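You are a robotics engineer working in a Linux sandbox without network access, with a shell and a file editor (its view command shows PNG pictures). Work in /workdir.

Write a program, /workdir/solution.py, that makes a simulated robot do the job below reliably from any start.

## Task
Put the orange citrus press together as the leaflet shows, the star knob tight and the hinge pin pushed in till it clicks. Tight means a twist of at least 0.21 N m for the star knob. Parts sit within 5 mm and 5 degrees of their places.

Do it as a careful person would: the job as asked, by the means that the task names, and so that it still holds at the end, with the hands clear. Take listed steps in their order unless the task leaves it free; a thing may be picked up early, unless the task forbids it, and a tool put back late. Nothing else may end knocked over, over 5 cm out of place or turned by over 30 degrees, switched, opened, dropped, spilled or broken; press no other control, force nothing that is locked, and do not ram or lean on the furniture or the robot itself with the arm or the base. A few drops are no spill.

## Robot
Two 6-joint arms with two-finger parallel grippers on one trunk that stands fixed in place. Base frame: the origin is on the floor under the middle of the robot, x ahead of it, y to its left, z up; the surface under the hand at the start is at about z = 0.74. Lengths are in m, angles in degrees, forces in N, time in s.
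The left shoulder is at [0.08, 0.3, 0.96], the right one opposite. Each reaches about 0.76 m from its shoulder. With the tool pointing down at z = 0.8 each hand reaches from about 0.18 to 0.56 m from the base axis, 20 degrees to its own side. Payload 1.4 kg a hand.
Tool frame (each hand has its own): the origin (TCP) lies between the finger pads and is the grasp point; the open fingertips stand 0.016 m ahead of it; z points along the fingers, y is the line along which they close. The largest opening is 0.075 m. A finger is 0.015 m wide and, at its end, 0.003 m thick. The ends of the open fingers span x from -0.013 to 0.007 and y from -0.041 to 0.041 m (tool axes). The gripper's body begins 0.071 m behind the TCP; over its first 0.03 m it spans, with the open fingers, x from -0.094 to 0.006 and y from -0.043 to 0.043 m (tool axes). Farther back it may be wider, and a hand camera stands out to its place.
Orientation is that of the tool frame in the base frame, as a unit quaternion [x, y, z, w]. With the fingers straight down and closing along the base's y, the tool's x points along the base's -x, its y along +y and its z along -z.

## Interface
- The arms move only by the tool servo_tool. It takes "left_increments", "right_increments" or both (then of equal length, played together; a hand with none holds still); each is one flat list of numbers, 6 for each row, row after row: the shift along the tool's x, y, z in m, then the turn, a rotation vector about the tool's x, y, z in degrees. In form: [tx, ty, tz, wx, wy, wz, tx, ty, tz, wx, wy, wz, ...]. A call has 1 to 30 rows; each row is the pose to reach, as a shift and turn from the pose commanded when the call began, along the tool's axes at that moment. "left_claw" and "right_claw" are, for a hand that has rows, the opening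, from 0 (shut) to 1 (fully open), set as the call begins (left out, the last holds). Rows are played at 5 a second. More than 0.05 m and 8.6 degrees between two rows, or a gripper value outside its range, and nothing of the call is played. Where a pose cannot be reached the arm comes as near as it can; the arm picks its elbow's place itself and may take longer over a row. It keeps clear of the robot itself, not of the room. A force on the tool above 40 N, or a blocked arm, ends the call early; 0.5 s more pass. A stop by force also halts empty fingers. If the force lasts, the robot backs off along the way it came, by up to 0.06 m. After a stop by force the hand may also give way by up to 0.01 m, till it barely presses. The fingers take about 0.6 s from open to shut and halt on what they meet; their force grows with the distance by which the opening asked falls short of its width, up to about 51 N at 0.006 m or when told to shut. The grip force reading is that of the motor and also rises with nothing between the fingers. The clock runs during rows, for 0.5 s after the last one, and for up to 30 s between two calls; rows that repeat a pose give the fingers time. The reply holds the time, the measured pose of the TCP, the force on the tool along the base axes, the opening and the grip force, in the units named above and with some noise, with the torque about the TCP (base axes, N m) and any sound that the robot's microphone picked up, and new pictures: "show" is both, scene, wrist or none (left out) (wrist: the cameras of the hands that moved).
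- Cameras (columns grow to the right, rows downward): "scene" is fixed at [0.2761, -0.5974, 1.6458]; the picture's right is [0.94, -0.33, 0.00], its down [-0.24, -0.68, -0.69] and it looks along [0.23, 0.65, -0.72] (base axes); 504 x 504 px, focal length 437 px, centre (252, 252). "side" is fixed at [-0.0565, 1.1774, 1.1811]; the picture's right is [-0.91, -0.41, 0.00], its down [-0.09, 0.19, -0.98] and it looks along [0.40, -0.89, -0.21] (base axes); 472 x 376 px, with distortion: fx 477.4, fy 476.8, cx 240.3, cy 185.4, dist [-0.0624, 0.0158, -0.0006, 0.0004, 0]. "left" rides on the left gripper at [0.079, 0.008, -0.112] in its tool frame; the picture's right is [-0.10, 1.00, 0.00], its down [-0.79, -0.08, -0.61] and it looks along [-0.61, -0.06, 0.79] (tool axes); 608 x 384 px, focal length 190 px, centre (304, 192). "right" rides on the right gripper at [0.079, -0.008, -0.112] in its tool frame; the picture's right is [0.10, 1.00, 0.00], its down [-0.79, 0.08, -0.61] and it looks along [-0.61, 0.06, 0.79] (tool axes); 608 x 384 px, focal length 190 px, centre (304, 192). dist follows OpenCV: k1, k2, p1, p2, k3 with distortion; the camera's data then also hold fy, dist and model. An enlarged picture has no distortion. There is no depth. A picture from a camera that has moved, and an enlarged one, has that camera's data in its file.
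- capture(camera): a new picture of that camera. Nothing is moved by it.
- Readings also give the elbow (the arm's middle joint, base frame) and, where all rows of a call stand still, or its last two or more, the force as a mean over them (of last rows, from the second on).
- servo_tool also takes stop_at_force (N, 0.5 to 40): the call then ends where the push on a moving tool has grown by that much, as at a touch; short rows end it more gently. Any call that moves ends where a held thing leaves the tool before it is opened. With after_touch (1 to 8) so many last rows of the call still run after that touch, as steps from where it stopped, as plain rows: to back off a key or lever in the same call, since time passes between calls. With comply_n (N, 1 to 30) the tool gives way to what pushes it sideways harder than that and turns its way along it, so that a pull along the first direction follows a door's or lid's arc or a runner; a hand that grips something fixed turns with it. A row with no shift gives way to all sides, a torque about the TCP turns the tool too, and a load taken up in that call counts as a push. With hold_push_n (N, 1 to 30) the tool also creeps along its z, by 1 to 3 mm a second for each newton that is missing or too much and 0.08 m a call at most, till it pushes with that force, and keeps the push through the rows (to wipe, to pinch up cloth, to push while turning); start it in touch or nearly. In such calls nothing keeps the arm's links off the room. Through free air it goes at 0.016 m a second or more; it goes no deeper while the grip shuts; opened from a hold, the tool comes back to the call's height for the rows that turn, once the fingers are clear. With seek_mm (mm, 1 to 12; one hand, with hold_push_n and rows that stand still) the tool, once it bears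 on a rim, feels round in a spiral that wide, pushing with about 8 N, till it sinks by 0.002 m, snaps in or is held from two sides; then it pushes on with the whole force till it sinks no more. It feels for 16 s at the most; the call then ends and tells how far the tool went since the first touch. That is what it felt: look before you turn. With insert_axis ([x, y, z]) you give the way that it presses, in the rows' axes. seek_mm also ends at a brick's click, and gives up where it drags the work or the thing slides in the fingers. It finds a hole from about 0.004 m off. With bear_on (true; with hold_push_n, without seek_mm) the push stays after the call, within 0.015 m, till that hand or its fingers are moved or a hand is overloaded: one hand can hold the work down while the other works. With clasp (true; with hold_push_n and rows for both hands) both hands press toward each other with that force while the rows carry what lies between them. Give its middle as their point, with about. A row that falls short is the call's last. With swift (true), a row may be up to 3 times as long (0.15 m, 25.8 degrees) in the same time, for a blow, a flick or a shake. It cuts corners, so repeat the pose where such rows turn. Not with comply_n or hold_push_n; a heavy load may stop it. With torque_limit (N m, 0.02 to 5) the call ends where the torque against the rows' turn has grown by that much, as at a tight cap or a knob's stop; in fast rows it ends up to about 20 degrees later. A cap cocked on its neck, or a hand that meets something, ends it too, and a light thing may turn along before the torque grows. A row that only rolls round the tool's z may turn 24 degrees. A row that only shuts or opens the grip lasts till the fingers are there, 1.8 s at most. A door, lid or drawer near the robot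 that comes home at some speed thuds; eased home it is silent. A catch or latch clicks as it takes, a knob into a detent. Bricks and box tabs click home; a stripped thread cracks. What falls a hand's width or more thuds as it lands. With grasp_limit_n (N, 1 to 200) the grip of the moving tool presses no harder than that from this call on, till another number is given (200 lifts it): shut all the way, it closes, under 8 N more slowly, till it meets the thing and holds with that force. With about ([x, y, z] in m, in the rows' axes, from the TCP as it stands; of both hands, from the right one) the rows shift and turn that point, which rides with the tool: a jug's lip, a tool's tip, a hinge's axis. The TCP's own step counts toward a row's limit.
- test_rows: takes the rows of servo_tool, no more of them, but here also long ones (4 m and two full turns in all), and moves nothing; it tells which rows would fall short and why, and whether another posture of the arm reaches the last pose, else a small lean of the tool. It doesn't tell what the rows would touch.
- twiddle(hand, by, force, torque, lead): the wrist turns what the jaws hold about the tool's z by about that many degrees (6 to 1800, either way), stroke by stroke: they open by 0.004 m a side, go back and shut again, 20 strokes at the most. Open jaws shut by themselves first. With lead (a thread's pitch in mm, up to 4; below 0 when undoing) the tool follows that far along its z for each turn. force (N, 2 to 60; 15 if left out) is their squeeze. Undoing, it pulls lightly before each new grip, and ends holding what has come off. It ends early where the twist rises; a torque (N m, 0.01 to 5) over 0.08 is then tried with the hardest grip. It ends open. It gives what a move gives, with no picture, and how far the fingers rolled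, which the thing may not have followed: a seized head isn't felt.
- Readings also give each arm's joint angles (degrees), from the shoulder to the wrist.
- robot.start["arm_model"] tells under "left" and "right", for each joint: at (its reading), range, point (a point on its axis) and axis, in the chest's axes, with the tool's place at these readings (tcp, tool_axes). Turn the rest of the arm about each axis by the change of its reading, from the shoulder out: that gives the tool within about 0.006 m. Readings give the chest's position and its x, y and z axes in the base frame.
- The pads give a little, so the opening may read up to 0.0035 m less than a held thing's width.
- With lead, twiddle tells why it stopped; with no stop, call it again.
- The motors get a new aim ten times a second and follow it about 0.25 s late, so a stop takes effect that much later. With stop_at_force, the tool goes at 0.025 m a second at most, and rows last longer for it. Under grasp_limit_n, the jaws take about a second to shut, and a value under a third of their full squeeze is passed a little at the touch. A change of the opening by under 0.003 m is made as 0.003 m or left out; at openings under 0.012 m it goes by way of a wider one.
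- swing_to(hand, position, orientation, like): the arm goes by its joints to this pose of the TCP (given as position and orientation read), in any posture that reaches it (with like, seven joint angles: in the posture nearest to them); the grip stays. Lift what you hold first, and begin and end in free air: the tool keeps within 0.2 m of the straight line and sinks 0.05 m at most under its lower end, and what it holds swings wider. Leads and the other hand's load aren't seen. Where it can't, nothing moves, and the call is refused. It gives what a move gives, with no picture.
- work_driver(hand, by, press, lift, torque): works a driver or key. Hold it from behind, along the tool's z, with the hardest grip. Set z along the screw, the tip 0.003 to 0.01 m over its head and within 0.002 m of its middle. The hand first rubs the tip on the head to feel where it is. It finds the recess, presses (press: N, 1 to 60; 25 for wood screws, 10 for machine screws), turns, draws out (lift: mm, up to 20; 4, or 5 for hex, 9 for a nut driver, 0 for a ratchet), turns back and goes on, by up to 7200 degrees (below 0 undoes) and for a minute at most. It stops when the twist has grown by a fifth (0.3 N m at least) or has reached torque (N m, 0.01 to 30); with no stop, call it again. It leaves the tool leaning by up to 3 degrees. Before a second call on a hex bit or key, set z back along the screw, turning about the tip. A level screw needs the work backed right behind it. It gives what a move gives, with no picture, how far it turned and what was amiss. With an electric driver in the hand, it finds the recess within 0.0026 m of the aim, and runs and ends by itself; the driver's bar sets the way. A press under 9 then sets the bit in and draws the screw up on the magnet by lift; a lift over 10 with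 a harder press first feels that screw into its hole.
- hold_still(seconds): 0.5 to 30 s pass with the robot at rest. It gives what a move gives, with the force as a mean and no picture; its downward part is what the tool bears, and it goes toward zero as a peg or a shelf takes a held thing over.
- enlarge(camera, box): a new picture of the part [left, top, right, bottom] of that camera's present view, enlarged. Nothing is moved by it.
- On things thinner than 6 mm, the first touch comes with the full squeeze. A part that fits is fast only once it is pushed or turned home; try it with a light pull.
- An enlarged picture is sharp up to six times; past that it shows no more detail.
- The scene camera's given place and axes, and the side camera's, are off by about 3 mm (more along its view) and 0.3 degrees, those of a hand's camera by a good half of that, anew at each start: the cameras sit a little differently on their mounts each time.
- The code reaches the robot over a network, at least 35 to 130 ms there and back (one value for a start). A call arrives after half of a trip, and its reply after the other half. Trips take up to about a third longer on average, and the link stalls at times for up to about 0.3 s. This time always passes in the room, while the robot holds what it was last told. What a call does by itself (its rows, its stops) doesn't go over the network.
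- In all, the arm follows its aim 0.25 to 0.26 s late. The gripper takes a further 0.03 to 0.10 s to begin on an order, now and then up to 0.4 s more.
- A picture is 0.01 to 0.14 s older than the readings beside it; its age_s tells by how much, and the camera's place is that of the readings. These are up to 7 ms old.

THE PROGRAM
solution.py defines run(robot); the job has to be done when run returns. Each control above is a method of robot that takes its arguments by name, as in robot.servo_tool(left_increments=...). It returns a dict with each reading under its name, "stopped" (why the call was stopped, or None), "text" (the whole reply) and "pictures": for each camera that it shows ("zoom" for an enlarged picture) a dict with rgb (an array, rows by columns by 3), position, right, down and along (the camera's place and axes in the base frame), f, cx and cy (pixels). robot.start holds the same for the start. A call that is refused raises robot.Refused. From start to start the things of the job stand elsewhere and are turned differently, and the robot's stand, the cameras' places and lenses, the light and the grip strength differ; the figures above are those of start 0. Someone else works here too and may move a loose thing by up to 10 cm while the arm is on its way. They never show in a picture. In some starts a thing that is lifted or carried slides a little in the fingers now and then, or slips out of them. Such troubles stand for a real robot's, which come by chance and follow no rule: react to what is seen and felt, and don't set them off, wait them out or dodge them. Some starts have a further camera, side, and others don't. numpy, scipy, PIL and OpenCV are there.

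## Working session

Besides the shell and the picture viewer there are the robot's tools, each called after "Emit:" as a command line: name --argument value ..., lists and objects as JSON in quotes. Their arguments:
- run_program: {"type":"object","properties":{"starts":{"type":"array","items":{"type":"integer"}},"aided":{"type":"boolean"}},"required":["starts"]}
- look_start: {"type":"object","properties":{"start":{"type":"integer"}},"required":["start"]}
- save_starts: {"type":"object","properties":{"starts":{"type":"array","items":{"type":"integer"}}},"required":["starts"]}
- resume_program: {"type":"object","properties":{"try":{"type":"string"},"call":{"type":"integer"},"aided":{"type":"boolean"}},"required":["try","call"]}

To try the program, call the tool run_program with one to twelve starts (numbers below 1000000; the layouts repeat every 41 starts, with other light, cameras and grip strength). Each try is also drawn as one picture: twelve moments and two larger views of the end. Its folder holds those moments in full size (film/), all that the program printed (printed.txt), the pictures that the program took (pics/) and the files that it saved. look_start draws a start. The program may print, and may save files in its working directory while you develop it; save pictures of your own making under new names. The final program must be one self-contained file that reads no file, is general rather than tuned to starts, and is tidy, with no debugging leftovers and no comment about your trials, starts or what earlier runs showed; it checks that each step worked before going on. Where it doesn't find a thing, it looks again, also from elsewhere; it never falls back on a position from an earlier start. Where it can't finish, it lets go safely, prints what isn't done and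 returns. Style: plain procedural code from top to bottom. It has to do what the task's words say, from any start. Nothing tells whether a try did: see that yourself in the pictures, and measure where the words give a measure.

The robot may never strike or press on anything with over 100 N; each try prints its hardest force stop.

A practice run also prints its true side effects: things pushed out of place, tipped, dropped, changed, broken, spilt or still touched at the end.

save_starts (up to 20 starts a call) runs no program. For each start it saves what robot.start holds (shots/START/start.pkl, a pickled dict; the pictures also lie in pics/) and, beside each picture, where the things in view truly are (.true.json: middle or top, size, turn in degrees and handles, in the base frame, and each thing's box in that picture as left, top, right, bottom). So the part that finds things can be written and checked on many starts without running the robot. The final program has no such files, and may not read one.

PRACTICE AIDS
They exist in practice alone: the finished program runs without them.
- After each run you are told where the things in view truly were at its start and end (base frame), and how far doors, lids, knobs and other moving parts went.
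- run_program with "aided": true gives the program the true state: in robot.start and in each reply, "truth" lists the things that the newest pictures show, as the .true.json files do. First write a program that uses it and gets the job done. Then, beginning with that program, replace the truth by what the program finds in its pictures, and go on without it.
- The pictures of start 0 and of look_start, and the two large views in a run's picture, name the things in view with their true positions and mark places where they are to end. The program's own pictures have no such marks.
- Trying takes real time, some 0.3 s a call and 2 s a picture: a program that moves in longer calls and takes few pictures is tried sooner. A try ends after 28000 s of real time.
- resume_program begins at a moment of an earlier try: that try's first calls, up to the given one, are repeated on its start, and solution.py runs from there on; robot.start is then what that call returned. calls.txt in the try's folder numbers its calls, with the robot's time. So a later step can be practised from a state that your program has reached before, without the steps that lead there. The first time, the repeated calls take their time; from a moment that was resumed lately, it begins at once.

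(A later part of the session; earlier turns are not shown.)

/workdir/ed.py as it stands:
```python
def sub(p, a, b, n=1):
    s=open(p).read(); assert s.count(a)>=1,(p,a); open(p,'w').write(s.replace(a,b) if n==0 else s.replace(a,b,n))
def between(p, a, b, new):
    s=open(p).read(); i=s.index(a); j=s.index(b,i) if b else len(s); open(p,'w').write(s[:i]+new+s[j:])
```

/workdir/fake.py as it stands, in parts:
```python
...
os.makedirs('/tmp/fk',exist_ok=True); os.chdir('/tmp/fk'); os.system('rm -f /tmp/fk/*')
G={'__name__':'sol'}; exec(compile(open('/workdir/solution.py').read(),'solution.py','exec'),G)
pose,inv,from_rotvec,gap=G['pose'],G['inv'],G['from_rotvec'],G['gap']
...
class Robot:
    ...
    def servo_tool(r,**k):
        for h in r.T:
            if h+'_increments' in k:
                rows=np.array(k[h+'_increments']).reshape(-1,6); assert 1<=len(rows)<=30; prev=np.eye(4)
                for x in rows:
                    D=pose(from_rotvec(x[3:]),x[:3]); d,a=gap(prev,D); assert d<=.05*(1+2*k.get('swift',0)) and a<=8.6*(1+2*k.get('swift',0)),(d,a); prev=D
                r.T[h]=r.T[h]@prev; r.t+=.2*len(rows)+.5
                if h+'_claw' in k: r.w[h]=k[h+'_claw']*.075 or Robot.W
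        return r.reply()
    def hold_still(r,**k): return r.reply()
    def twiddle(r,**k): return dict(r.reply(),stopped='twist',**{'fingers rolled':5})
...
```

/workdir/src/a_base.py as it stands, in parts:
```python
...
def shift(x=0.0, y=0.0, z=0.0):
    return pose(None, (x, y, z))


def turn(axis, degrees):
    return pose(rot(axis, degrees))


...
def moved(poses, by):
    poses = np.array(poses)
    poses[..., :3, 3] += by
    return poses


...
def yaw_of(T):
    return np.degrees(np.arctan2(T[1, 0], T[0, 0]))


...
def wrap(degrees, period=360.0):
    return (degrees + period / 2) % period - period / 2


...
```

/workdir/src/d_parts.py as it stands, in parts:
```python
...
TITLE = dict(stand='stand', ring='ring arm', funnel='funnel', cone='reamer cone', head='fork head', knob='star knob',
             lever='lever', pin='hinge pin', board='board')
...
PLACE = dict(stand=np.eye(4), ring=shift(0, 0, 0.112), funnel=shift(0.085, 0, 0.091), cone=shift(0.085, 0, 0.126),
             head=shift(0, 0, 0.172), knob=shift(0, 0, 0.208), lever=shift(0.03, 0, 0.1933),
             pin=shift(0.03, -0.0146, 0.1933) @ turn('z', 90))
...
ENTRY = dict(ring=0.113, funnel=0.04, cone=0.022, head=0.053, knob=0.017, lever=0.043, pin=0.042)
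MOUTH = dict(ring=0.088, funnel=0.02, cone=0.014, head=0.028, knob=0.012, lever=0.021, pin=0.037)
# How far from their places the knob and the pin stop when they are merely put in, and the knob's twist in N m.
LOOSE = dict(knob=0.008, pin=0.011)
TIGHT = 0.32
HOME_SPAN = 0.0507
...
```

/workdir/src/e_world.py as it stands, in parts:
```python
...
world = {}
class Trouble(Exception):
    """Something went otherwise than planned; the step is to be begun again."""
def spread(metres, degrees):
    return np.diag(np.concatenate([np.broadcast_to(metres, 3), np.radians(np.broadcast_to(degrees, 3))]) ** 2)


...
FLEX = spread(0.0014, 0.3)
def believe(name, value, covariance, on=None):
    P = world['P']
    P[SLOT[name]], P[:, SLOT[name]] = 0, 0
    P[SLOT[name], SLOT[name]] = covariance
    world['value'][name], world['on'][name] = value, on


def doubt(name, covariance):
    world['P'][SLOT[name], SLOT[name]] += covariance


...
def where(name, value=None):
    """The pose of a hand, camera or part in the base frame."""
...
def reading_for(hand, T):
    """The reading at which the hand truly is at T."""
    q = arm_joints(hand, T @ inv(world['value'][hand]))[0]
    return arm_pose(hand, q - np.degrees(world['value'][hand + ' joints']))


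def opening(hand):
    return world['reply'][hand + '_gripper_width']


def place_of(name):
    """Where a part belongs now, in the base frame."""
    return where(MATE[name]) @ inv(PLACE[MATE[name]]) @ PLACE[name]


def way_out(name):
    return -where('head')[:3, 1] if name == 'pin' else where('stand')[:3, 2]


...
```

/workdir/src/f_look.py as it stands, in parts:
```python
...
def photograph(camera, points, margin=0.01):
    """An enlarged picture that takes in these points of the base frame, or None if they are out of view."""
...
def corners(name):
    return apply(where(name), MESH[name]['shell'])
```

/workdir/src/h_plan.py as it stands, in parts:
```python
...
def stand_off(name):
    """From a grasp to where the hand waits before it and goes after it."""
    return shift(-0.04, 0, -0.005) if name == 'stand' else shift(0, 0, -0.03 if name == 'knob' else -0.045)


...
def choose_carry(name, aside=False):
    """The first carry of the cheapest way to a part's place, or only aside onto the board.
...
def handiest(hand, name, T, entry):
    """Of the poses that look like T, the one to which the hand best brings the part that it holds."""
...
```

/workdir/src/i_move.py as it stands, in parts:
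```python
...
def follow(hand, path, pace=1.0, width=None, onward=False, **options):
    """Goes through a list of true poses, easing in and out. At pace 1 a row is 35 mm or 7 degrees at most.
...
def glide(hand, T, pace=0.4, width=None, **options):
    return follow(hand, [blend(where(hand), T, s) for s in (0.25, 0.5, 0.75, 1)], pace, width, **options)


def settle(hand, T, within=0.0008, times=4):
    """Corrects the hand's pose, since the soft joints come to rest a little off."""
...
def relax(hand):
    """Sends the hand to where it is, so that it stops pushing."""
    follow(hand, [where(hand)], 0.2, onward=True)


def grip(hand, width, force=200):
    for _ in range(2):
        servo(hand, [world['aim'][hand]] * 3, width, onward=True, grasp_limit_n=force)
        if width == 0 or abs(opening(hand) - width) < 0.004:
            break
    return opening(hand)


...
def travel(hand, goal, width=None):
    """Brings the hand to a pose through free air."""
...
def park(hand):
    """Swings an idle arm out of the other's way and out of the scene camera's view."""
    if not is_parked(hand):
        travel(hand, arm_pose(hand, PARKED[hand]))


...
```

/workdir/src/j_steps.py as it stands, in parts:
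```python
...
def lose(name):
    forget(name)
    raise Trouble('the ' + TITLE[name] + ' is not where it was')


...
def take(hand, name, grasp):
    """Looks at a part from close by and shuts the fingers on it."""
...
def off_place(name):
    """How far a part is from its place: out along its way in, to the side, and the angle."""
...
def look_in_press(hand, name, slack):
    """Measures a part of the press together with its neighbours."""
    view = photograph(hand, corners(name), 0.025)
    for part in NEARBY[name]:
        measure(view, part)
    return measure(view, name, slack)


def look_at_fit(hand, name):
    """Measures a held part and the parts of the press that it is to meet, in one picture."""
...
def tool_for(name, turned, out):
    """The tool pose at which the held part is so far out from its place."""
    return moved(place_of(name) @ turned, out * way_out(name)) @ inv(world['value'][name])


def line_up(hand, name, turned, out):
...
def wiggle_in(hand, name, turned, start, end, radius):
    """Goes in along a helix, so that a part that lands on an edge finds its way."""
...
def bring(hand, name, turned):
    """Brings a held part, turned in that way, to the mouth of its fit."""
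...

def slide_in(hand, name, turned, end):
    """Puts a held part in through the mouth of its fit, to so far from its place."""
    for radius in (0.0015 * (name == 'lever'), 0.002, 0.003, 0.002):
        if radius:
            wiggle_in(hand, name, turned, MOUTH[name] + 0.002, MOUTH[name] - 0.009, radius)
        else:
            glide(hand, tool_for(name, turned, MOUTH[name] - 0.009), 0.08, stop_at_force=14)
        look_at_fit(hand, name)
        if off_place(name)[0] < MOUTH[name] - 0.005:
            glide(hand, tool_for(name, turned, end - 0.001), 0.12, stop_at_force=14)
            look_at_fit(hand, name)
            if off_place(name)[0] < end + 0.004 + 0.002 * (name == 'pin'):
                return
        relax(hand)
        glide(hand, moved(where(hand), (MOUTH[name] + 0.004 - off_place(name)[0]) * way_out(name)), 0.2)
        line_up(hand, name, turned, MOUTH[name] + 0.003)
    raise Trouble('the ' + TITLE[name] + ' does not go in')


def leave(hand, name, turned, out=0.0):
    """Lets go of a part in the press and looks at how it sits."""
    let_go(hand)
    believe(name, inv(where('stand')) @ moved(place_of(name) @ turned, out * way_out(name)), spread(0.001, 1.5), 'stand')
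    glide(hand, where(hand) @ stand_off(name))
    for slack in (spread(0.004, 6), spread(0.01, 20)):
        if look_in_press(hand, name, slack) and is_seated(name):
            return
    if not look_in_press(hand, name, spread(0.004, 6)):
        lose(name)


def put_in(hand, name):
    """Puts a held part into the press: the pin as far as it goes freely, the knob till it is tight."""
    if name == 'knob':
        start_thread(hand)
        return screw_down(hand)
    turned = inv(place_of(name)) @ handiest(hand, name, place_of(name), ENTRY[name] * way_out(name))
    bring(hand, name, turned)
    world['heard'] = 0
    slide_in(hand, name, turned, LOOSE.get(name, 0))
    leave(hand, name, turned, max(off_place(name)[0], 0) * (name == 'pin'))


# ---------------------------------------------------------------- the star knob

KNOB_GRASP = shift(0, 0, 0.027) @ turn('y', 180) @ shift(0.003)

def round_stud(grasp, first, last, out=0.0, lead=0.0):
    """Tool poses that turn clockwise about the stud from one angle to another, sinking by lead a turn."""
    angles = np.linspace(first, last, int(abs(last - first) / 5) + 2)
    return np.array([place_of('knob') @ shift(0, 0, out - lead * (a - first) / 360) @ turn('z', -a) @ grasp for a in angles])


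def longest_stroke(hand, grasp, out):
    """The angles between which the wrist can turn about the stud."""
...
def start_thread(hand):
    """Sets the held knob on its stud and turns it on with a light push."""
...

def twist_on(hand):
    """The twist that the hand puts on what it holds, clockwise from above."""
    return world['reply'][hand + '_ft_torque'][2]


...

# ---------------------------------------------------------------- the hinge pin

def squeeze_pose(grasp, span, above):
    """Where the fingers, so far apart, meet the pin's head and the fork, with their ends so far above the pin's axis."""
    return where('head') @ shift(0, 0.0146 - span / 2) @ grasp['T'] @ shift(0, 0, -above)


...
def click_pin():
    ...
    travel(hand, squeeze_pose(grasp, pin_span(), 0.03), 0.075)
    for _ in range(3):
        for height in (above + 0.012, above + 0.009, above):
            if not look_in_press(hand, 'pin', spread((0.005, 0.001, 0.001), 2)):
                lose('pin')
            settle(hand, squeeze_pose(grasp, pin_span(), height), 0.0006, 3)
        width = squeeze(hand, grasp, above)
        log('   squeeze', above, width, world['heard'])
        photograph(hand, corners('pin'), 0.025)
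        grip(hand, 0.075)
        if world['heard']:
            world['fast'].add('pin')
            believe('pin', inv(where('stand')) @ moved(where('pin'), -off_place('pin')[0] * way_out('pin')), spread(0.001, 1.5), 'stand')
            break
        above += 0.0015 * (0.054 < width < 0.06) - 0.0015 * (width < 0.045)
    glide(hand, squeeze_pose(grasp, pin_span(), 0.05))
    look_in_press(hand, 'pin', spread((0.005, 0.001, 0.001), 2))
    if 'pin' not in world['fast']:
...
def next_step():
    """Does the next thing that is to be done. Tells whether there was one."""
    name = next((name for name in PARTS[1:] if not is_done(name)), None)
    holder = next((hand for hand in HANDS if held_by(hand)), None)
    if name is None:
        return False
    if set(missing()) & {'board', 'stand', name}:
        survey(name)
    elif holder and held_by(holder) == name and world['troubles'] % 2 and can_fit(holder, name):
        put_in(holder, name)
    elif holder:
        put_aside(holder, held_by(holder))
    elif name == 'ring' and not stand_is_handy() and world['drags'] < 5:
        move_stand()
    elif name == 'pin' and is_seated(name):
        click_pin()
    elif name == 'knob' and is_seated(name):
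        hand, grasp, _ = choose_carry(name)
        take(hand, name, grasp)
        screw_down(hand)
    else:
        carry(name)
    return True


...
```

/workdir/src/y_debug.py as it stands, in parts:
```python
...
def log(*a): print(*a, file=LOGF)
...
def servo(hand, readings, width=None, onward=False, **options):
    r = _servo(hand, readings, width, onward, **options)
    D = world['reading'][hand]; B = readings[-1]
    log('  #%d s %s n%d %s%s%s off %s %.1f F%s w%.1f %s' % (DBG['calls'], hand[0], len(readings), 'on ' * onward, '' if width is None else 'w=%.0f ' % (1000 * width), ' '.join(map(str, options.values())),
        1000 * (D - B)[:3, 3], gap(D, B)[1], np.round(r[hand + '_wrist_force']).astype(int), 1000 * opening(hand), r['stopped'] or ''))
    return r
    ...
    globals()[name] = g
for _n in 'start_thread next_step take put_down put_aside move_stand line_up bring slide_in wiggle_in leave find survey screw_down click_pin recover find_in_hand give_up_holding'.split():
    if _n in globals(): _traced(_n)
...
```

```bash
cd /workdir && cat > /tmp/e.py <<'E'
import sys; sys.path.insert(0,'/workdir')
from ed import *
p='src/j_steps.py'
between(p,"def put_in(hand, name):","# ---------------------------------------------------------------- the star knob",'''def put_in(hand, name):
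    """Puts a held part into the press: the pin as far as the stand bears the push, the knob till it is tight."""
    if name == 'knob':
        start_thread(hand)
        return screw_down(hand)
    turned = inv(place_of(name)) @ handiest(hand, name, place_of(name), ENTRY[name] * way_out(name))
    bring(hand, name, turned)
    if name == 'pin':
        push_pin(hand, turned)
        return leave(hand, name, turned, max(off_place(name)[0], 0))
    slide_in(hand, name, turned)
    leave(hand, name, turned)


''')
between(p,"def slide_in(","def leave(",'''def through_mouth(hand, name, turned, radius):
    """Puts a held part a little way into its fit, straight or swaying by that radius. Tells whether it went in."""
    if radius:
        wiggle_in(hand, name, turned, MOUTH[name] + 0.002, MOUTH[name] - 0.009, radius)
    else:
        glide(hand, tool_for(name, turned, MOUTH[name] - 0.009), 0.08, stop_at_force=14)
    look_at_fit(hand, name)
    return off_place(name)[0] < MOUTH[name] - 0.005


def back_to_mouth(hand, name, turned):
    relax(hand)
    glide(hand, moved(where(hand), (MOUTH[name] + 0.004 - off_place(name)[0]) * way_out(name)), 0.2)
    line_up(hand, name, turned, MOUTH[name] + 0.003)


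def slide_in(hand, name, turned):
    """Lowers a held part through the mouth of its fit into its place."""
    for radius in (0.0015 * (name == 'lever'), 0.002, 0.003, 0.002):
        if through_mouth(hand, name, turned, radius):
            glide(hand, tool_for(name, turned, -0.001), 0.12, stop_at_force=14)
            look_at_fit(hand, name)
            if off_place(name)[0] < 0.004:
                return
        back_to_mouth(hand, name, turned)
    raise Trouble('the ' + TITLE[name] + ' does not go in')


''')
between(p,"def twist_on(hand):","# ---------------------------------------------------------------- the hinge pin",'''def stud_angle(hand, first):
    """How far the hand is turned about the stud, counted like the angles of a stroke that begins at first."""
    return first + wrap(-yaw_of(inv(place_of('knob')) @ where(hand) @ inv(KNOB_GRASP)) - first - 120) + 120


def tighten(hand, first, last):
    """Turns on in small steps with the hardest grip while the twist rises. Tells whether the knob is tight."""
    grip(hand, 0)
    twists = []
    for angle in np.arange(stud_angle(hand, first) + 3, last, 3)[:20]:
        reply = servo(hand, [reading_for(hand, round_stud(KNOB_GRASP, angle, angle)[0])] * 2, onward=True)
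        twists.append(reply[hand + '_ft_torque'][2])
        log('    tq %.2f' % twists[-1])
        if len(twists) > 1 and min(twists[-2:]) > TIGHT:
            return opening(hand) > 0.025
        if len(twists) > 3 and max(twists[-3:]) < 0.13:
            break
    return False


def look_at_knob(hand):
    """Measures the knob, which has been turned on its stud. Gives how far up it is."""
    guess = PLACE['knob'] @ shift(0, 0, np.clip(off_place('knob')[0] - 0.0006, 0, LOOSE['knob']))
    believe('knob', guess, spread((0.0003, 0.0003, 0.002), (0.5, 0.5, 20)), 'stand')
    if not look_in_press(hand, 'knob', spread(0.003, (10, 10, 0))) or off_place('knob')[2] > 8:
        lose('knob')
    return off_place('knob')[0]


def screw_down(hand):
    """Turns the knob, which has caught on its thread, stroke by stroke until it is tight.

    Far from its seat the strokes are quick, and the grip is so light that it would slip before it did harm."""
    first, last = longest_stroke(hand, KNOB_GRASP, 0)
    believe('knob', inv(where('stand')) @ where('knob'), spread(0.001, 1), 'stand')
    for _ in range(int(3600 / (last - first))):
        relax(hand)
        grip(hand, 0.06)
        follow(hand, round_stud(KNOB_GRASP, stud_angle(hand, first), first), 3, swift=True)
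        far = look_at_knob(hand) > 0.0015
        settle(hand, round_stud(KNOB_GRASP, first, first)[0], 0.0012, 2)
        if grip(hand, 0, 12 if far else 200) < 0.025:
            continue
        stroke = round_stud(KNOB_GRASP, first, last, lead=0.00125)
        if not follow(hand, stroke, 2 if far else 1, onward=True, swift=far, torque_limit=0.2):
            if tighten(hand, first, last):
                relax(hand)
                grip(hand, 0.06)
                if look_at_knob(hand) < 0.002:
                    world['fast'].add('knob')
                    return glide(hand, where(hand) @ stand_off('knob'))
    raise Trouble('the star knob does not screw down')


def return_to_knob():
    """Brings the open hand back round a knob that is on its stud."""
    first, _ = longest_stroke('left', KNOB_GRASP, 0)
    park('right')
    tool = round_stud(KNOB_GRASP, first, first)[0]
    travel('left', tool @ stand_off('knob'), 0.06)
    look_at_knob('left')
    glide('left', round_stud(KNOB_GRASP, first, first)[0], stop_at_force=12)


''')
sub(p,"def squeeze_pose(grasp, span, above):",'''def push_pin(hand, turned):
    """Pushes the held pin on through the lever's eye, until its tip is at the far ear.

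    The arm gives way by a finger's width under this push, and the wrist is sent round by as much as it will bend."""
    world['heard'] = 0
    for radius, pace, beyond in ((0, 0.12, 0.018), (0.002, 0.4, 0.02), (0.003, 0.12, 0.028), (0.002, 0.7, 0.024)):
        if through_mouth(hand, 'pin', turned, radius):
            eye = place_of('lever')
            follow(hand, [eye @ turn('x', 200 * max(0.021 - out, 0)) @ inv(eye) @ tool_for('pin', turned, out)
                          for out in np.linspace(0.027, 0.021 - beyond, 12)], pace, stop_at_force=25)
            follow(hand, [where(hand)], 0.1, onward=True)
            doubt(hand, FLEX)
            look_at_fit(hand, 'pin')
            if off_place('pin')[0] < LOOSE['pin'] + 0.003:
                return
        back_to_mouth(hand, 'pin', turned)
    raise Trouble('the hinge pin does not go in')


def squeeze_pose(grasp, span, above):''')
sub(p,'''        hand, grasp, _ = choose_carry(name)
        take(hand, name, grasp)
        screw_down(hand)
''','''        return_to_knob()
        screw_down('left')
''')
sub(p,"        photograph(hand, corners('pin'), 0.025)\n","")
sub('src/d_parts.py',"pin=0.011)","pin=0.0155)")
sub('src/d_parts.py',"TIGHT = 0.32","TIGHT = 0.45")
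sub('src/y_debug.py',"'start_thread next_step","'push_pin tighten start_thread next_step")
sub('fake.py',"return r.reply()\n    def hold","return dict(r.reply(),stopped='twist' if 'torque_limit' in k and not k['swift'] else None)\n    def hold")
E
python3 /tmp/e.py; ./mk.sh y_debug.py; python3 fake.py 8 2>&1 | tail -3; grep -v '^  ' /tmp/fk/log.txt | tail -n 12 | tr '\n' ' '; cat tplan.py | head -40; cat src/g_search.py | sed -n 1,153p
```

```text
2245 ../solution.py
   EXTRA heard snap
  #288 s l n21  off [-0.  0.  0.] 0.0 F[0 0 0] w75.0 
END calls 288 real 22s cpu 22s fitted ['ring', 'funnel', 'cone', 'head', 'knob', 'lever', 'pin']
take(left pin lean0 w22) #236 put_down(left pin .) #244 next_step() #252 take(left pin lean0 w22) #252 bring(left pin .) #261 line_up(left pin . 0.04) #263 push_pin(left .) #265 leave(left pin . 0.002965) #270 next_step() #274 click_pin() #274 next_step() #287 END calls 288 real 22s cpu 22s fitted ['ring', 'funnel', 'cone', 'head', 'knob', 'lever', 'pin'] from dev import *
import dev
load('e_world','f_look','h_plan'); from dev import *
Tr=pickle.load(open('truth.pkl','rb'))
class R: pass
def setup(s):
    r=R(); r.start=pickle.load(open(f'shots/{s}/start.pkl','rb')); begin(r)
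    for n in PARTS:
        T=true_pose(n,Tr[s][TN[n]])
        fl=BOARD_TOP if n!='stand' else TABLE
        c=Tr[s][TN[n]]['centre']
        believe(n,shift(c[0],c[1],fl)@turn('z',yaw_of(T))@rest_pose(n,(0,0)),spread(.001,1))
    b=[t for k,t in Tr[s].items() if 'size' in t and abs(max(t['size'])-.36)<.01]
    if not b: return False
    y=wrap(b[0]['yaw'],90)
    believe('board',shift(*b[0]['centre'][:2],TABLE)@turn('z',y),spread(.001,1)); return True
def lean(g): return int(round(np.degrees(np.arccos(-g['T'][2,2]))))
if __name__=='__main__':
  for n in PARTS: g=grasps_of(n); print(n,len(g),sum(x['fits'] for x in g))
  for s in map(int,sys.argv[1:]):
    if not setup(s): continue
    out=[]; t=time.time()
    for k in range(4):
        c=choose_stand_carry()
        if c is None: out.append('stand NONE'); break
        out.append(f"st({yaw_of(where('stand')):.0f}>{yaw_of(c[1]):.0f} l{lean(c[0])} {world['cost']:.1f})")
        world['value']['stand']=c[1]
        if abs(yaw_of(c[1]))<1: break
    out.append(str(where('stand')[:2,3]))
    for n in PARTS[1:]:
        for k in range(4):
            c=choose_carry(n)
            if c is None: out.append(n+' NONE'); break
            out.append(f"{n}({c[0][0]} l{lean(c[1])} {world['cost']:.1f})")
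            if c[2] is None: break
            world['value'][n]=c[2]
        believe(n,PLACE[n],spread(.001,1),'stand')
    print(s,' '.join(out),'%.0fs'%(time.time()-t),flush=True)


# ---------------------------------------------------------------- searching

PLAN_PIXEL = 0.0014
AREA = np.array([(0.15, -0.52), (0.76, 0.46)])
TEMPLATES = {}


def plan_view(views, area):
    """Pictures from one camera, joined and redrawn as if it looked straight down on the table."""
    eye = where(views[0]['frame'])
    size = np.ceil((area[1] - area[0])[::-1] / PLAN_PIXEL).astype(int)
    plan = dict(camera=pose(np.array([[0, -1, 0], [-1, 0, 0], [0, 0, -1.0]]), eye[:3, 3]), size=size,
                f=(eye[2, 3] - BOARD_TOP) / PLAN_PIXEL, centre=(area[1] - eye[:2, 3])[::-1] / PLAN_PIXEL)
    u, v = np.meshgrid(np.arange(size[0]), np.arange(size[1]))
    P = apply(inv(eye), np.stack([area[1, 0] - PLAN_PIXEL * v, area[1, 1] - PLAN_PIXEL * u, BOARD_TOP + 0 * u], -1))
    total, weight = np.zeros((*u.shape, 3), np.float32), np.zeros(u.shape, np.float32)
    for view in views:
        uv = project(view, P).astype(np.float32)
        inside = np.clip(np.minimum(uv, view['size'] - 1 - uv).min(-1), 0, 15) * (P[..., 2] > 0.02)
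        blur = max(0.3, 0.3 * PLAN_PIXEL * view['f'] / np.median(P[..., 2].clip(0.1)))
        total += inside[..., None] * cv2.remap(cv2.GaussianBlur(view['rgb'], (0, 0), blur), uv, None, cv2.INTER_CUBIC)
        weight += inside
    plan['seen'] = weight > 0
    rgb = total / np.maximum(weight, 1e-3)[..., None]
    rgb[~plan['seen']] = np.median(rgb[plan['seen']], 0) if plan['seen'].any() else 0
    plan.update(rgb=rgb, layers=layers_of(rgb, 0.6), area=area)
    plan['lens'], plan['maps'] = resampled(plan, 1, 150)
    return plan


def template_from(name, rest, azimuth, elevation):
    """The template of a part that lies in a given way, for a direction of view."""
    key = name, rest, round(azimuth / 15) % 24, round(elevation / 12)
    if key not in TEMPLATES:
        eye = turn('z', 15 * key[2]) @ turn('y', -90 - 12 * key[3]) @ shift(0, 0, -0.7)
        m = MESH.get(name + ' base', MESH[name])
        TEMPLATES[key] = template(dict(f=1000, centre=np.zeros(2)), m, inv(eye) @ rest_pose(name, rest), clip=False)
    return TEMPLATES[key]


def candidates(plan, name, rests, count):
    """The poses on the table at which a part's templates match a plan view best."""
    eye, to_camera = plan['camera'][:3, 3], inv(plan['camera'])
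    tile = min(0.14 * (eye[2] - TABLE), 0.11)
    radius = np.ptp(MESH[name]['V'], axis=0)[:2].max() / 2
    colour = dict(knob=BLACK, pin=BLACK, funnel=STEEL, cone=STEEL, board=GREY).get(name, ORANGE)
    hint = cv2.blur(plan['maps'][24 + colour, 150:-150, 150:-150] * plan['seen'], (6, 6)) > 170
    near_hint = cv2.distanceTransform(np.uint8(~hint), cv2.DIST_L2, 3) * PLAN_PIXEL
    found = []
    for rest in rests:
        lie = rest_pose(name, rest)
        height = min(apply(lie, MESH[name]['V'])[:, 2].max(), 0.07) / 2 * (name != 'stand')
        period = 360 / len(SYMMETRY[name]) if rest in ((0, 0), (180, 0)) and name != 'pin' else 360
        period = 180 if name == 'board' else period
        yaws = np.arange(0, period, 15 if name == 'funnel' else 4 if name == 'cone' and period < 360 else 0.36 / radius)
        yaws -= 90 * (name == 'board')
        level = TABLE if name in ('stand', 'board') else BOARD_TOP
        turned = np.array([turn('z', yaw) @ lie for yaw in yaws])
        for x in np.arange(plan['area'][0, 0] + tile / 2, plan['area'][1, 0], tile):
            for y in np.arange(plan['area'][0, 1] + tile / 2, plan['area'][1, 1], tile):
                u, v = np.clip(project(plan, apply(to_camera, [x, y, level + height])), 0, plan['size'] - 1).astype(int)
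                sight = eye - (x, y, level)
                elevation = np.degrees(np.arcsin(unit(sight)[2]))
                if near_hint[v, u] > 0.7 * (tile + radius) or elevation < 22:
                    continue
                azimuth = np.degrees(np.arctan2(sight[1], sight[0]))
                shapes = [template_from(name, rest, azimuth - yaw, elevation) for yaw in yaws]
                poses = moved(turned, (x, y, level))
                pixel = PLAN_PIXEL * (eye[2] - level - height) / (eye[2] - BOARD_TOP)
                scores, steps = match(plan['lens'], plan['maps'], shapes, to_camera @ poses, tile / 2 / pixel, 2)
                for _ in range(2):
                    k, v, u = np.unravel_index(scores.argmax(), scores.shape)
                    found.append((scores[k, v, u] - 0.02 * (rest != (0, 0)), moved(poses[k], -pixel * np.array([steps[v], steps[u], 0]))))
                    scores[k, max(v - 3, 0):v + 4, max(u - 3, 0):u + 4] = 0
    found.sort(key=lambda f: -f[0])
    best = []
    for score, T in found:
        if len(best) == count:
            break
        if name not in ('stand', 'board') and not over_board(middle_of(name, T)):
            T = moved(T, (TABLE - BOARD_TOP) * (T[:3, 3] - eye) / (T[2, 3] - eye[2]))
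        alike = [np.linalg.norm(middle_of(name, T) - middle_of(name, B)) < 0.012
                 and min(gap(T @ turned, B)[1] for turned in SYMMETRY[name]) < 18 for B in best]
        if not any(alike) and not overlaps(name, T):
            best.append(T)
    return best


def overlaps(name, T):
    """Whether a part at T would take up the room of another one."""
    if name == 'board':
        return False
    near = obstacles(name).query(apply(T, MESH[name]['shell']), distance_upper_bound=0.005)[0]
    return np.isfinite(near).mean() > 0.12


def resting(name, T, metres=0.004, degrees=5):
    """How surely a part is at T, given that it lies there."""
    if name in ('stand', 'board'):
        return in_axes_of(T, spread((metres, metres, 0.0005), (0.15, 0.15, degrees / 2)))
    feet = apply(T, MESH[name]['shell'])
    on_board = over_board(feet[feet[:, 2] < feet[:, 2].min() + 0.012], -0.005)
    level = known('board') and on_board.all() and (tilt_of(T) < 4 or tilt_of(T) > 176)
    tip = 6 if not level else 1.5
    rolled = spread(0, (0, 0, 12 * (name == 'knob')))
    return rolled + in_axes_of(T, spread((metres, metres, 0.0015 if level else 0.004), (tip, tip, degrees)))


def close_up(camera, name, views):
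    """An enlarged picture of where a part is believed to be: one of these views if it will do, else a new one."""
    for view in views:
        uv = project(view, apply(inv(where(view['frame'])), corners(name)))
        if (uv > 10).all() and (uv < view['size'] - 10).all():
            return view
    view = photograph(camera, corners(name), 0.025)
    views += [view] if view else []
    return view


def find(camera, plan, name, rests, least):
    """Looks closely at the places in a plan view where a part may be, and takes the best if it is convincing."""
    views, best = [], None
    for T in candidates(plan, name, rests, 7):
        if best and best['worth'] > least + 0.15 and np.linalg.norm(middle_of(name, T) - middle_of(name, best['guess'])) > 0.06:
            continue
        believe(name, T, resting(name, T))
        view = close_up(camera, name, views)
        fit = best_fit(view, name) if view else None
        if fit and convincing(fit):
            whole = outline(view, MESH[name], fit['T'], clip=False)
            seen = min(1.0, 1.5 * fit['length'] / (whole['length'] @ whole['weight']))
            fit.update(guess=T, worth=seen * fit['score'] * fit['colour'] - 0.004 * fit['surprise'])
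            best = fit if best is None or fit['worth'] > best['worth'] else best
    forget(name)
    if best and best['worth'] > least:
        believe(name, best['guess'], resting(name, best['guess']))
        learn(name, best)
        if name not in ('stand', 'board'):
            rest_on_floor(name)
    return known(name)


def rest_on_floor(name):
    P = apply(where(name), SURFACE[name])
    floor = np.where(over_board(P, -0.003), BOARD_TOP, TABLE)
    k = (P[:, 2] - floor).argmin()
    insist(name, SURFACE[name][k], floor[k], 0.002)


def middle_of(name, T):
    return apply(T, (MESH[name]['V'].min(0) + MESH[name]['V'].max(0)) / 2)
```

```bash
cd /workdir && ls && wc -l src/*.py && cat src/a_base.py src/d_parts.py
```

```text
an1.py
an2.py
an3.py
bias.py
brief.sh
dev.py
dev_models.py
dr.sh
ed.py
err.pkl
fake.py
fitpar.py
lay.py
lay2.py
mk.sh
mkres.py
mont.py
par.json
par_new.json
pics
rect.py
rep.py
runs
sheet.py
shots
solution.py
src
start0
tmap.py
tplan.py
truth.pkl
tsearch.py
tsearch2.py
tsearch3.py
var.py
   130 src/a_base.py
    88 src/b_mesh.py
   189 src/c_fit.py
   102 src/c_match.py
   150 src/d_parts.py
   168 src/e_world.py
    28 src/exp1.py
    17 src/exp2.py
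    55 src/exp3.py
    48 src/exp4.py
    37 src/exp5.py
   130 src/f_look.py
   153 src/g_search.py
   312 src/h_plan.py
   128 src/i_move.py
   616 src/j_steps.py
    41 src/x_motion0.py
    79 src/y_debug.py
     9 src/y_state.py
    23 src/z_aided.py
    28 src/z_knob.py
    29 src/z_pin.py
    14 src/z_pin2.py
     8 src/z_stand.py
  2582 total
import numpy as np
import cv2
from scipy.spatial import cKDTree
from scipy.spatial.transform import Rotation


# ---------------------------------------------------------------- poses

UP = np.array([0.0, 0.0, 1.0])


def rot(axis, degrees):
    """Rotation matrix about 'x', 'y', 'z' or a vector."""
    if isinstance(axis, str):
        axis = np.eye(3)['xyz'.index(axis)]
    return cv2.Rodrigues(unit(axis) * np.radians(degrees))[0]


def unit(v):
    v = np.asarray(v, float)
    return v / np.maximum(np.linalg.norm(v, axis=-1, keepdims=True), 1e-12)


def pose(R=None, p=(0, 0, 0)):
    T = np.eye(4)
    if R is not None:
        T[:3, :3] = R
    T[:3, 3] = p
    return T


def shift(x=0.0, y=0.0, z=0.0):
    return pose(None, (x, y, z))


def turn(axis, degrees):
    return pose(rot(axis, degrees))


def inv(T):
    return pose(T[:3, :3].T, -T[:3, :3].T @ T[:3, 3])


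def apply(T, points):
    return np.asarray(points, float) @ T[:3, :3].T + T[:3, 3]


def carried(poses, points):
    """Points as each of many poses carries them."""
    return points @ poses[:, :3, :3].transpose(0, 2, 1) + poses[:, None, :3, 3]


def moved(poses, by):
    poses = np.array(poses)
    poses[..., :3, 3] += by
    return poses


def rotvec(R):
    """Rotation vector in degrees."""
    return Rotation.from_matrix(R[:3, :3]).as_rotvec(degrees=True)


def from_rotvec(w):
    return cv2.Rodrigues(np.radians(np.asarray(w, float)))[0]


def gap(A, B):
    """Distance (m) and angle (degrees) between two poses."""
    return np.linalg.norm(A[:3, 3] - B[:3, 3]), np.linalg.norm(rotvec(A[:3, :3].T @ B[:3, :3]))


def blend(A, B, s):
    R = A[:3, :3] @ from_rotvec(s * rotvec(A[:3, :3].T @ B[:3, :3]))
    return pose(R, A[:3, 3] + s * (B[:3, 3] - A[:3, 3]))


def yaw_of(T):
    return np.degrees(np.arctan2(T[1, 0], T[0, 0]))


def tilt_of(T):
    return np.degrees(np.arccos(np.clip(T[2, 2], -1, 1)))


def wrap(degrees, period=360.0):
    return (degrees + period / 2) % period - period / 2


# ---------------------------------------------------------------- the arms

SHOULDER = {'left': np.array([0.06, 0.3, 0.96]), 'right': np.array([0.06, -0.3, 0.96])}
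UPPER_ARM, FOREARM, WRIST_LINK, SHOULDER_OUT, ELBOW_BEND = 0.264, 0.2522, 0.074, 0.02, 13.75
WRIST_TO_TCP = np.array([0.044, 0.0, 0.1665])
JOINT_LOW = np.array([-148.0, -88, 14, -88, -88, -118])
JOINT_HIGH = np.array([148.0, 118, 175, 88, 88, 118])


def arm_pose(hand, q):
    """Tool pose for joints (azimuth, shoulder, elbow, pitch, side swing, roll)."""
    a2, a3, pitch = np.radians([q[1], q[1] + q[2] - ELBOW_BEND, q[1] + q[2] + q[3]])
    r = SHOULDER_OUT + UPPER_ARM * np.sin(a2) + FOREARM * np.sin(a3) + WRIST_LINK * np.sin(pitch)
    h = UPPER_ARM * np.cos(a2) + FOREARM * np.cos(a3) + WRIST_LINK * np.cos(pitch)
    R = rot('z', q[0]) @ rot('y', np.degrees(pitch)) @ rot('x', q[4]) @ rot('z', q[5])
    return pose(R, SHOULDER[hand] + rot('z', q[0]) @ [r, 0, h] + R @ WRIST_TO_TCP)


def arm_joints(hand, T):
    """Joints for one or many tool poses, and the room (degrees) to the nearest limit."""
    R, p = T[..., :3, :3], T[..., :3, 3]
    w = p - R @ WRIST_TO_TCP - SHOULDER[hand]
    az = np.arctan2(w[..., 1], w[..., 0])
    c, s = np.cos(az)[..., None], np.sin(az)[..., None]
    row0, row1 = c * R[..., 0, :] + s * R[..., 1, :], c * R[..., 1, :] - s * R[..., 0, :]
    swing = -np.arcsin(np.clip(row1[..., 2], -1, 1))
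    pitch = np.arctan2(row0[..., 2], R[..., 2, 2]) % (2 * np.pi)
    roll = np.arctan2(row1[..., 0], row1[..., 1])
    r = np.hypot(w[..., 0], w[..., 1]) - SHOULDER_OUT - WRIST_LINK * np.sin(pitch)
    h = w[..., 2] - WRIST_LINK * np.cos(pitch)
    cos_bend = (r * r + h * h - UPPER_ARM ** 2 - FOREARM ** 2) / (2 * UPPER_ARM * FOREARM)
    bend = np.arccos(np.clip(cos_bend, -1, 1))
    a2 = np.arctan2(r, h) - np.arctan2(FOREARM * np.sin(bend), UPPER_ARM + FOREARM * np.cos(bend))
    a3 = bend + np.radians(ELBOW_BEND)
    q = np.degrees(np.stack([az, a2, a3, pitch - a2 - a3, swing, roll], -1))
    return q, joint_room(q) - 100 * np.maximum(cos_bend - 1, 0)


def joint_room(q):
    """Degrees to the nearest joint limit; a nearly straight elbow counts as one."""
    return np.minimum(np.minimum(q - JOINT_LOW, JOINT_HIGH - q).min(-1), 0.5 * (q[..., 2] - JOINT_LOW[2]) - 5)


# ---------------------------------------------------------------- the parts (outlines in mm)

ALONG_X, ALONG_Y = turn('y', 90), turn('x', -90)


def fork_ear(y0, y1):
    a = np.radians(np.linspace(-90, 90, 11))
    outer = np.vstack([[15, 11], np.stack([30 + 10.4 * np.cos(a), 21.3 + 10.4 * np.sin(a)], 1), [15, 31.6], [15, 21.3]])
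    a = np.concatenate([[-2.4], a, [2.4, np.pi]])
    inner = np.stack([30 + 4.2 * np.cos(a), 21.3 + 4.2 * np.sin(a)], 1)
    return loft([np.stack([o[:, 0], np.full(len(o), y), o[:, 1]], 1)
                 for o, y in ((outer, y0), (outer, y1), (inner, y1), (inner, y0))], ORANGE, hollow=True)


def stand_foot(inset, z):
    return oblong(-33 + inset, 148.7 - inset, 57.9 - inset, z, 39.6 - inset, 6)


def stud_hole(z):
    return circle(4.6, z, 16) @ rot('z', -11.25)


FOOT = [loft([stand_foot(2.5, 3), stand_foot(0, 5.5), stand_foot(0, 12.6), stand_foot(1.3, 15.6), stand_foot(4.3, 17)],
             ORANGE, sharp=60),
        lathe([(36.2, 17), (36.2, 17.5)], BLACK, x=85),
        loft([square(23.7, 17, 5, 3), square(17, 30, 4, 3), square(16.8, 46, 3, 3)], ORANGE)]
MESH = {
    'stand base': mesh(*FOOT),
    'stand': mesh(
        *FOOT,
        loft([square(9.8, 46), square(9.8, 196.6), square(8.2, 200)], STEEL, sharp=20),
        loft([square(16, 105.7, 1.5), square(16, 112, 1.5)], STEEL),
        lathe([(3.7, 200), (3.7, 218), (2.2, 220)], STEEL, n=12, sharp=60)),
    'ring': mesh(
        loft([square(16.5, 0, 4, 3), square(16.5, 36, 4, 3), square(10.2, 36, 0.01, 3), square(10.2, 0, 0.01, 3)],
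             ORANGE, hollow=True),
        lathe([(49.2, 0), (49.2, 11.6), (41.1, 11.6), (41.1, 0)], ORANGE, hollow=True, n=48, x=85),
        slab([(15.5, 0.6), (37.3, 0.6), (37.3, 10.1), (15.5, 30.2)], -6.8, 6.8, ORANGE)),
    'funnel': mesh(
        lathe([(15.6, 0), (15.6, 8), (39.5, 20.5), (39.5, 32.5), (47, 32.5), (47, 50), (45, 50), (45, 35), (37.7, 35),
               (37.7, 23), (14.1, 9), (14.1, 0)], STEEL, hollow=True, n=40)),
    'cone': mesh(
        lathe([(43, 1.7), (43, 2)], STEEL, n=48),
        lathe([(24.6, 2), (24.2, 13.5), (20.6, 21.5), (15.3, 29.5), (6.9, 36.5), (1, 41)], STEEL, n=24, sharp=100),
        *[loft([oblong(28.3, 39, 1.2, 1.9), oblong(28.3, 39, 1.2, 2.02)], BLACK, place=turn('z', 15 * k))
          for k in range(24)]),
    'head': mesh(
        loft([square(16.1, 0.4, 2.6, 3), square(16.1, 28.3, 2.6, 3)], ORANGE),
        loft([square(16.3, 28.3, 0.4, 3), square(16.3, 35.6, 0.4, 3), stud_hole(35.6), stud_hole(28.3)], ORANGE, hollow=True),
        fork_ear(6.6, 14.5), fork_ear(-14.5, -6.6),
        loft([oblong(15, 39, 14.5, 0.4), oblong(15, 39, 14.5, 9.5)], ORANGE)),
    'knob': mesh(
        loft([lobed(r, 3.1, 6, z, 36) for r, z in ((15.45, 10.2), (15.85, 10.6), (15.85, 20.4), (13.3, 23))], BLACK),
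        lathe([(9.8, 0), (9.8, 10.2)], BLACK, n=20)),
    'lever': mesh(
        lathe([(10.4, -6), (10.4, 6), (4.1, 6), (4.1, -6)], ORANGE, hollow=True, place=ALONG_Y, n=20),
        loft([oblong(5.5, 132.5, 5.6, -6.9), oblong(5.5, 132.5, 5.6, 7.1)], ORANGE),
        lathe([(9.3, 131.4), (10.4, 132.5), (11.1, 187.2), (7.6, 190.8)], BLACK, place=ALONG_X, n=16, sharp=60),
        lathe([(37.5, -62), (35.6, -52), (32.5, -42), (27.4, -32), (17.7, -22), (5.2, -15.8), (5.2, -6.9)], STEEL,
              n=24, x=55)),
    'pin': mesh(
        loft([circle(10.1, -21.5, 6), circle(11.1, -20.5, 6), circle(11.1, -1, 6), circle(10.1, 0, 6)], BLACK,
             place=ALONG_X @ turn('z', 30)),
        lathe([(3.6, 0), (3.6, 30), (1.3, 36.8)], STEEL, place=ALONG_X, n=12, sharp=60)),
    'board': mesh(loft([oblong(-150, 150, 180, 0), oblong(-150, 150, 180, 9)], GREY)),
}
PARTS = ('stand', 'ring', 'funnel', 'cone', 'head', 'knob', 'lever', 'pin')
TITLE = dict(stand='stand', ring='ring arm', funnel='funnel', cone='reamer cone', head='fork head', knob='star knob',
             lever='lever', pin='hinge pin', board='board')
SURFACE = {name: cloud(MESH[name], 0.003) for name in PARTS}
MESH = {name: dict(m, shell=cloud(m, spacing), skin=cloud(m, spacing, corners=False))
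        for name, m in MESH.items() for spacing in [0.012 if np.ptp(m['V']) > 0.07 else 0.007]}
TABLE, BOARD_TOP = 0.74, 0.749

# The turns that leave a part looking the same.
SYMMETRY = {name: np.eye(4)[None] for name in MESH}
SYMMETRY.update({name: np.array([turn(axis, 360 * k / n) for k in range(n)])
                 for name, axis, n in (('funnel', 'z', 24), ('cone', 'z', 24), ('knob', 'z', 6), ('pin', 'x', 6))})

# Where each part belongs in the stand's frame, and the part that it goes onto.
PLACE = dict(stand=np.eye(4), ring=shift(0, 0, 0.112), funnel=shift(0.085, 0, 0.091), cone=shift(0.085, 0, 0.126),
             head=shift(0, 0, 0.172), knob=shift(0, 0, 0.208), lever=shift(0.03, 0, 0.1933),
             pin=shift(0.03, -0.0146, 0.1933) @ turn('z', 90))
MATE = dict(ring='stand', funnel='ring', cone='funnel', head='stand', knob='stand', lever='head', pin='head')

# How far from its place a part's straight way in begins, and how far from it the close fit begins.
ENTRY = dict(ring=0.113, funnel=0.04, cone=0.022, head=0.053, knob=0.017, lever=0.043, pin=0.042)
MOUTH = dict(ring=0.088, funnel=0.02, cone=0.014, head=0.028, knob=0.012, lever=0.021, pin=0.037)
# How far from their places the knob and the pin stop when they are merely put in, and the knob's twist in N m.
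LOOSE = dict(knob=0.008, pin=0.0155)
TIGHT = 0.45
HOME_SPAN = 0.0507

# How a part can lie, turned from upright about its x and then its y: the usual ways, some of them partly on the
# board's edge, and the ways in which it may land after a fall.
RESTS = dict({name: [(0, 0)] for name in MESH}, funnel=[(0, 0), (0, 41), (0, 22)],
             knob=[(0, 0), (90, 0), (180, 0), (65, 0)], lever=[(0, 0), (0, 34), (0, 11), (14, 32), (-14, 32)])
FALLEN = dict(ring=[(180, 11.6)], funnel=[(180, 0)], cone=[(0, 132)], head=[(90, 0), (-90, 0), (0, -90), (180, 0)],
              lever=[(112, 0), (-112, 0)], pin=[(0, 14), (0, -90)])
# The ways in which a part can be put down for another grasp.
STEADY = dict(ring=[(0, 0), (180, 11.6)], funnel=[(0, 0), (0, 41)], cone=[(0, 0)], head=[(0, 0), (90, 0), (-90, 0)],
              knob=[(0, 0), (90, 0)], lever=[(0, 0), (0, 34)], pin=[(0, 0)])


def rest_pose(name, rest):
    """A part lying in that way, with its middle over the origin and its lowest point at z = 0."""
    T = turn('y', rest[1]) @ turn('x', rest[0])
    V = apply(T, MESH[name]['V'])
    middle = (V.min(0) + V.max(0)) / 2
    return shift(-middle[0], -middle[1], 0 if rest == (0, 0) and name in ('stand', 'cone') else -V[:, 2].min()) @ T


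# ---------------------------------------------------------------- the gripper (mm, tool frame)

# Along a finger: z, the x of its sloping back, and its thickness. Its front is at x = 7.
FINGER = np.array([(16, -13, 3), (-8, -35, 9), (-28, -55, 19), (-42, -75, 25), (-62, -94, 25)], float)
PALM = -47


def finger(side, width, grow=0.0):
    half = 500 * width
    rings = [np.array([(x, side * y, z + (grow if z > 0 else 0)) for x, y in (
        (7 + grow, half - grow), (back - grow, half - grow), (back - grow, half + thick + grow),
        (7 + grow, half + thick + grow))]) for z, back, thick in FINGER]
    return loft(rings, HIDING)


def gripper_body():
    return [loft([oblong(-95, 7, 44, PALM), oblong(-95, 7, 44, -82)], HIDING),
            lathe([(33, -82), (33, -190)], HIDING, n=8, x=-44)]


def gripper_mesh(width):
    return mesh(finger(1, width, 0.7), finger(-1, width, 0.7), *gripper_body())


def gripper_points():
    """Points on the shut gripper, the side to which each moves as it opens, and the margin that each wants."""
    fine, coarse = cloud(mesh(finger(1, 0)), 0.004), cloud(mesh(finger(1, 0)), 0.014)
    one = np.vstack([fine[fine[:, 2] > 0.002], coarse[coarse[:, 2] < 0]])
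    body = cloud(mesh(gripper_body()[0], loft([oblong(68, 99, 20, -102), oblong(68, 99, 20, -136)], HIDING),
                      loft([oblong(-10, 68, 6, -114), oblong(-10, 68, 6, -126)], HIDING)), 0.022)
    points = np.vstack([one, one * [1, -1, 1], body])
    side = np.repeat([1, -1, 0], [len(one), len(one), len(body)])
    return points, side, np.interp(points[:, 2], [-0.11, -0.08, -0.02, 0.002], [0.012, 0.003, 0.0015, 0])


GRIPPER = gripper_points()
```

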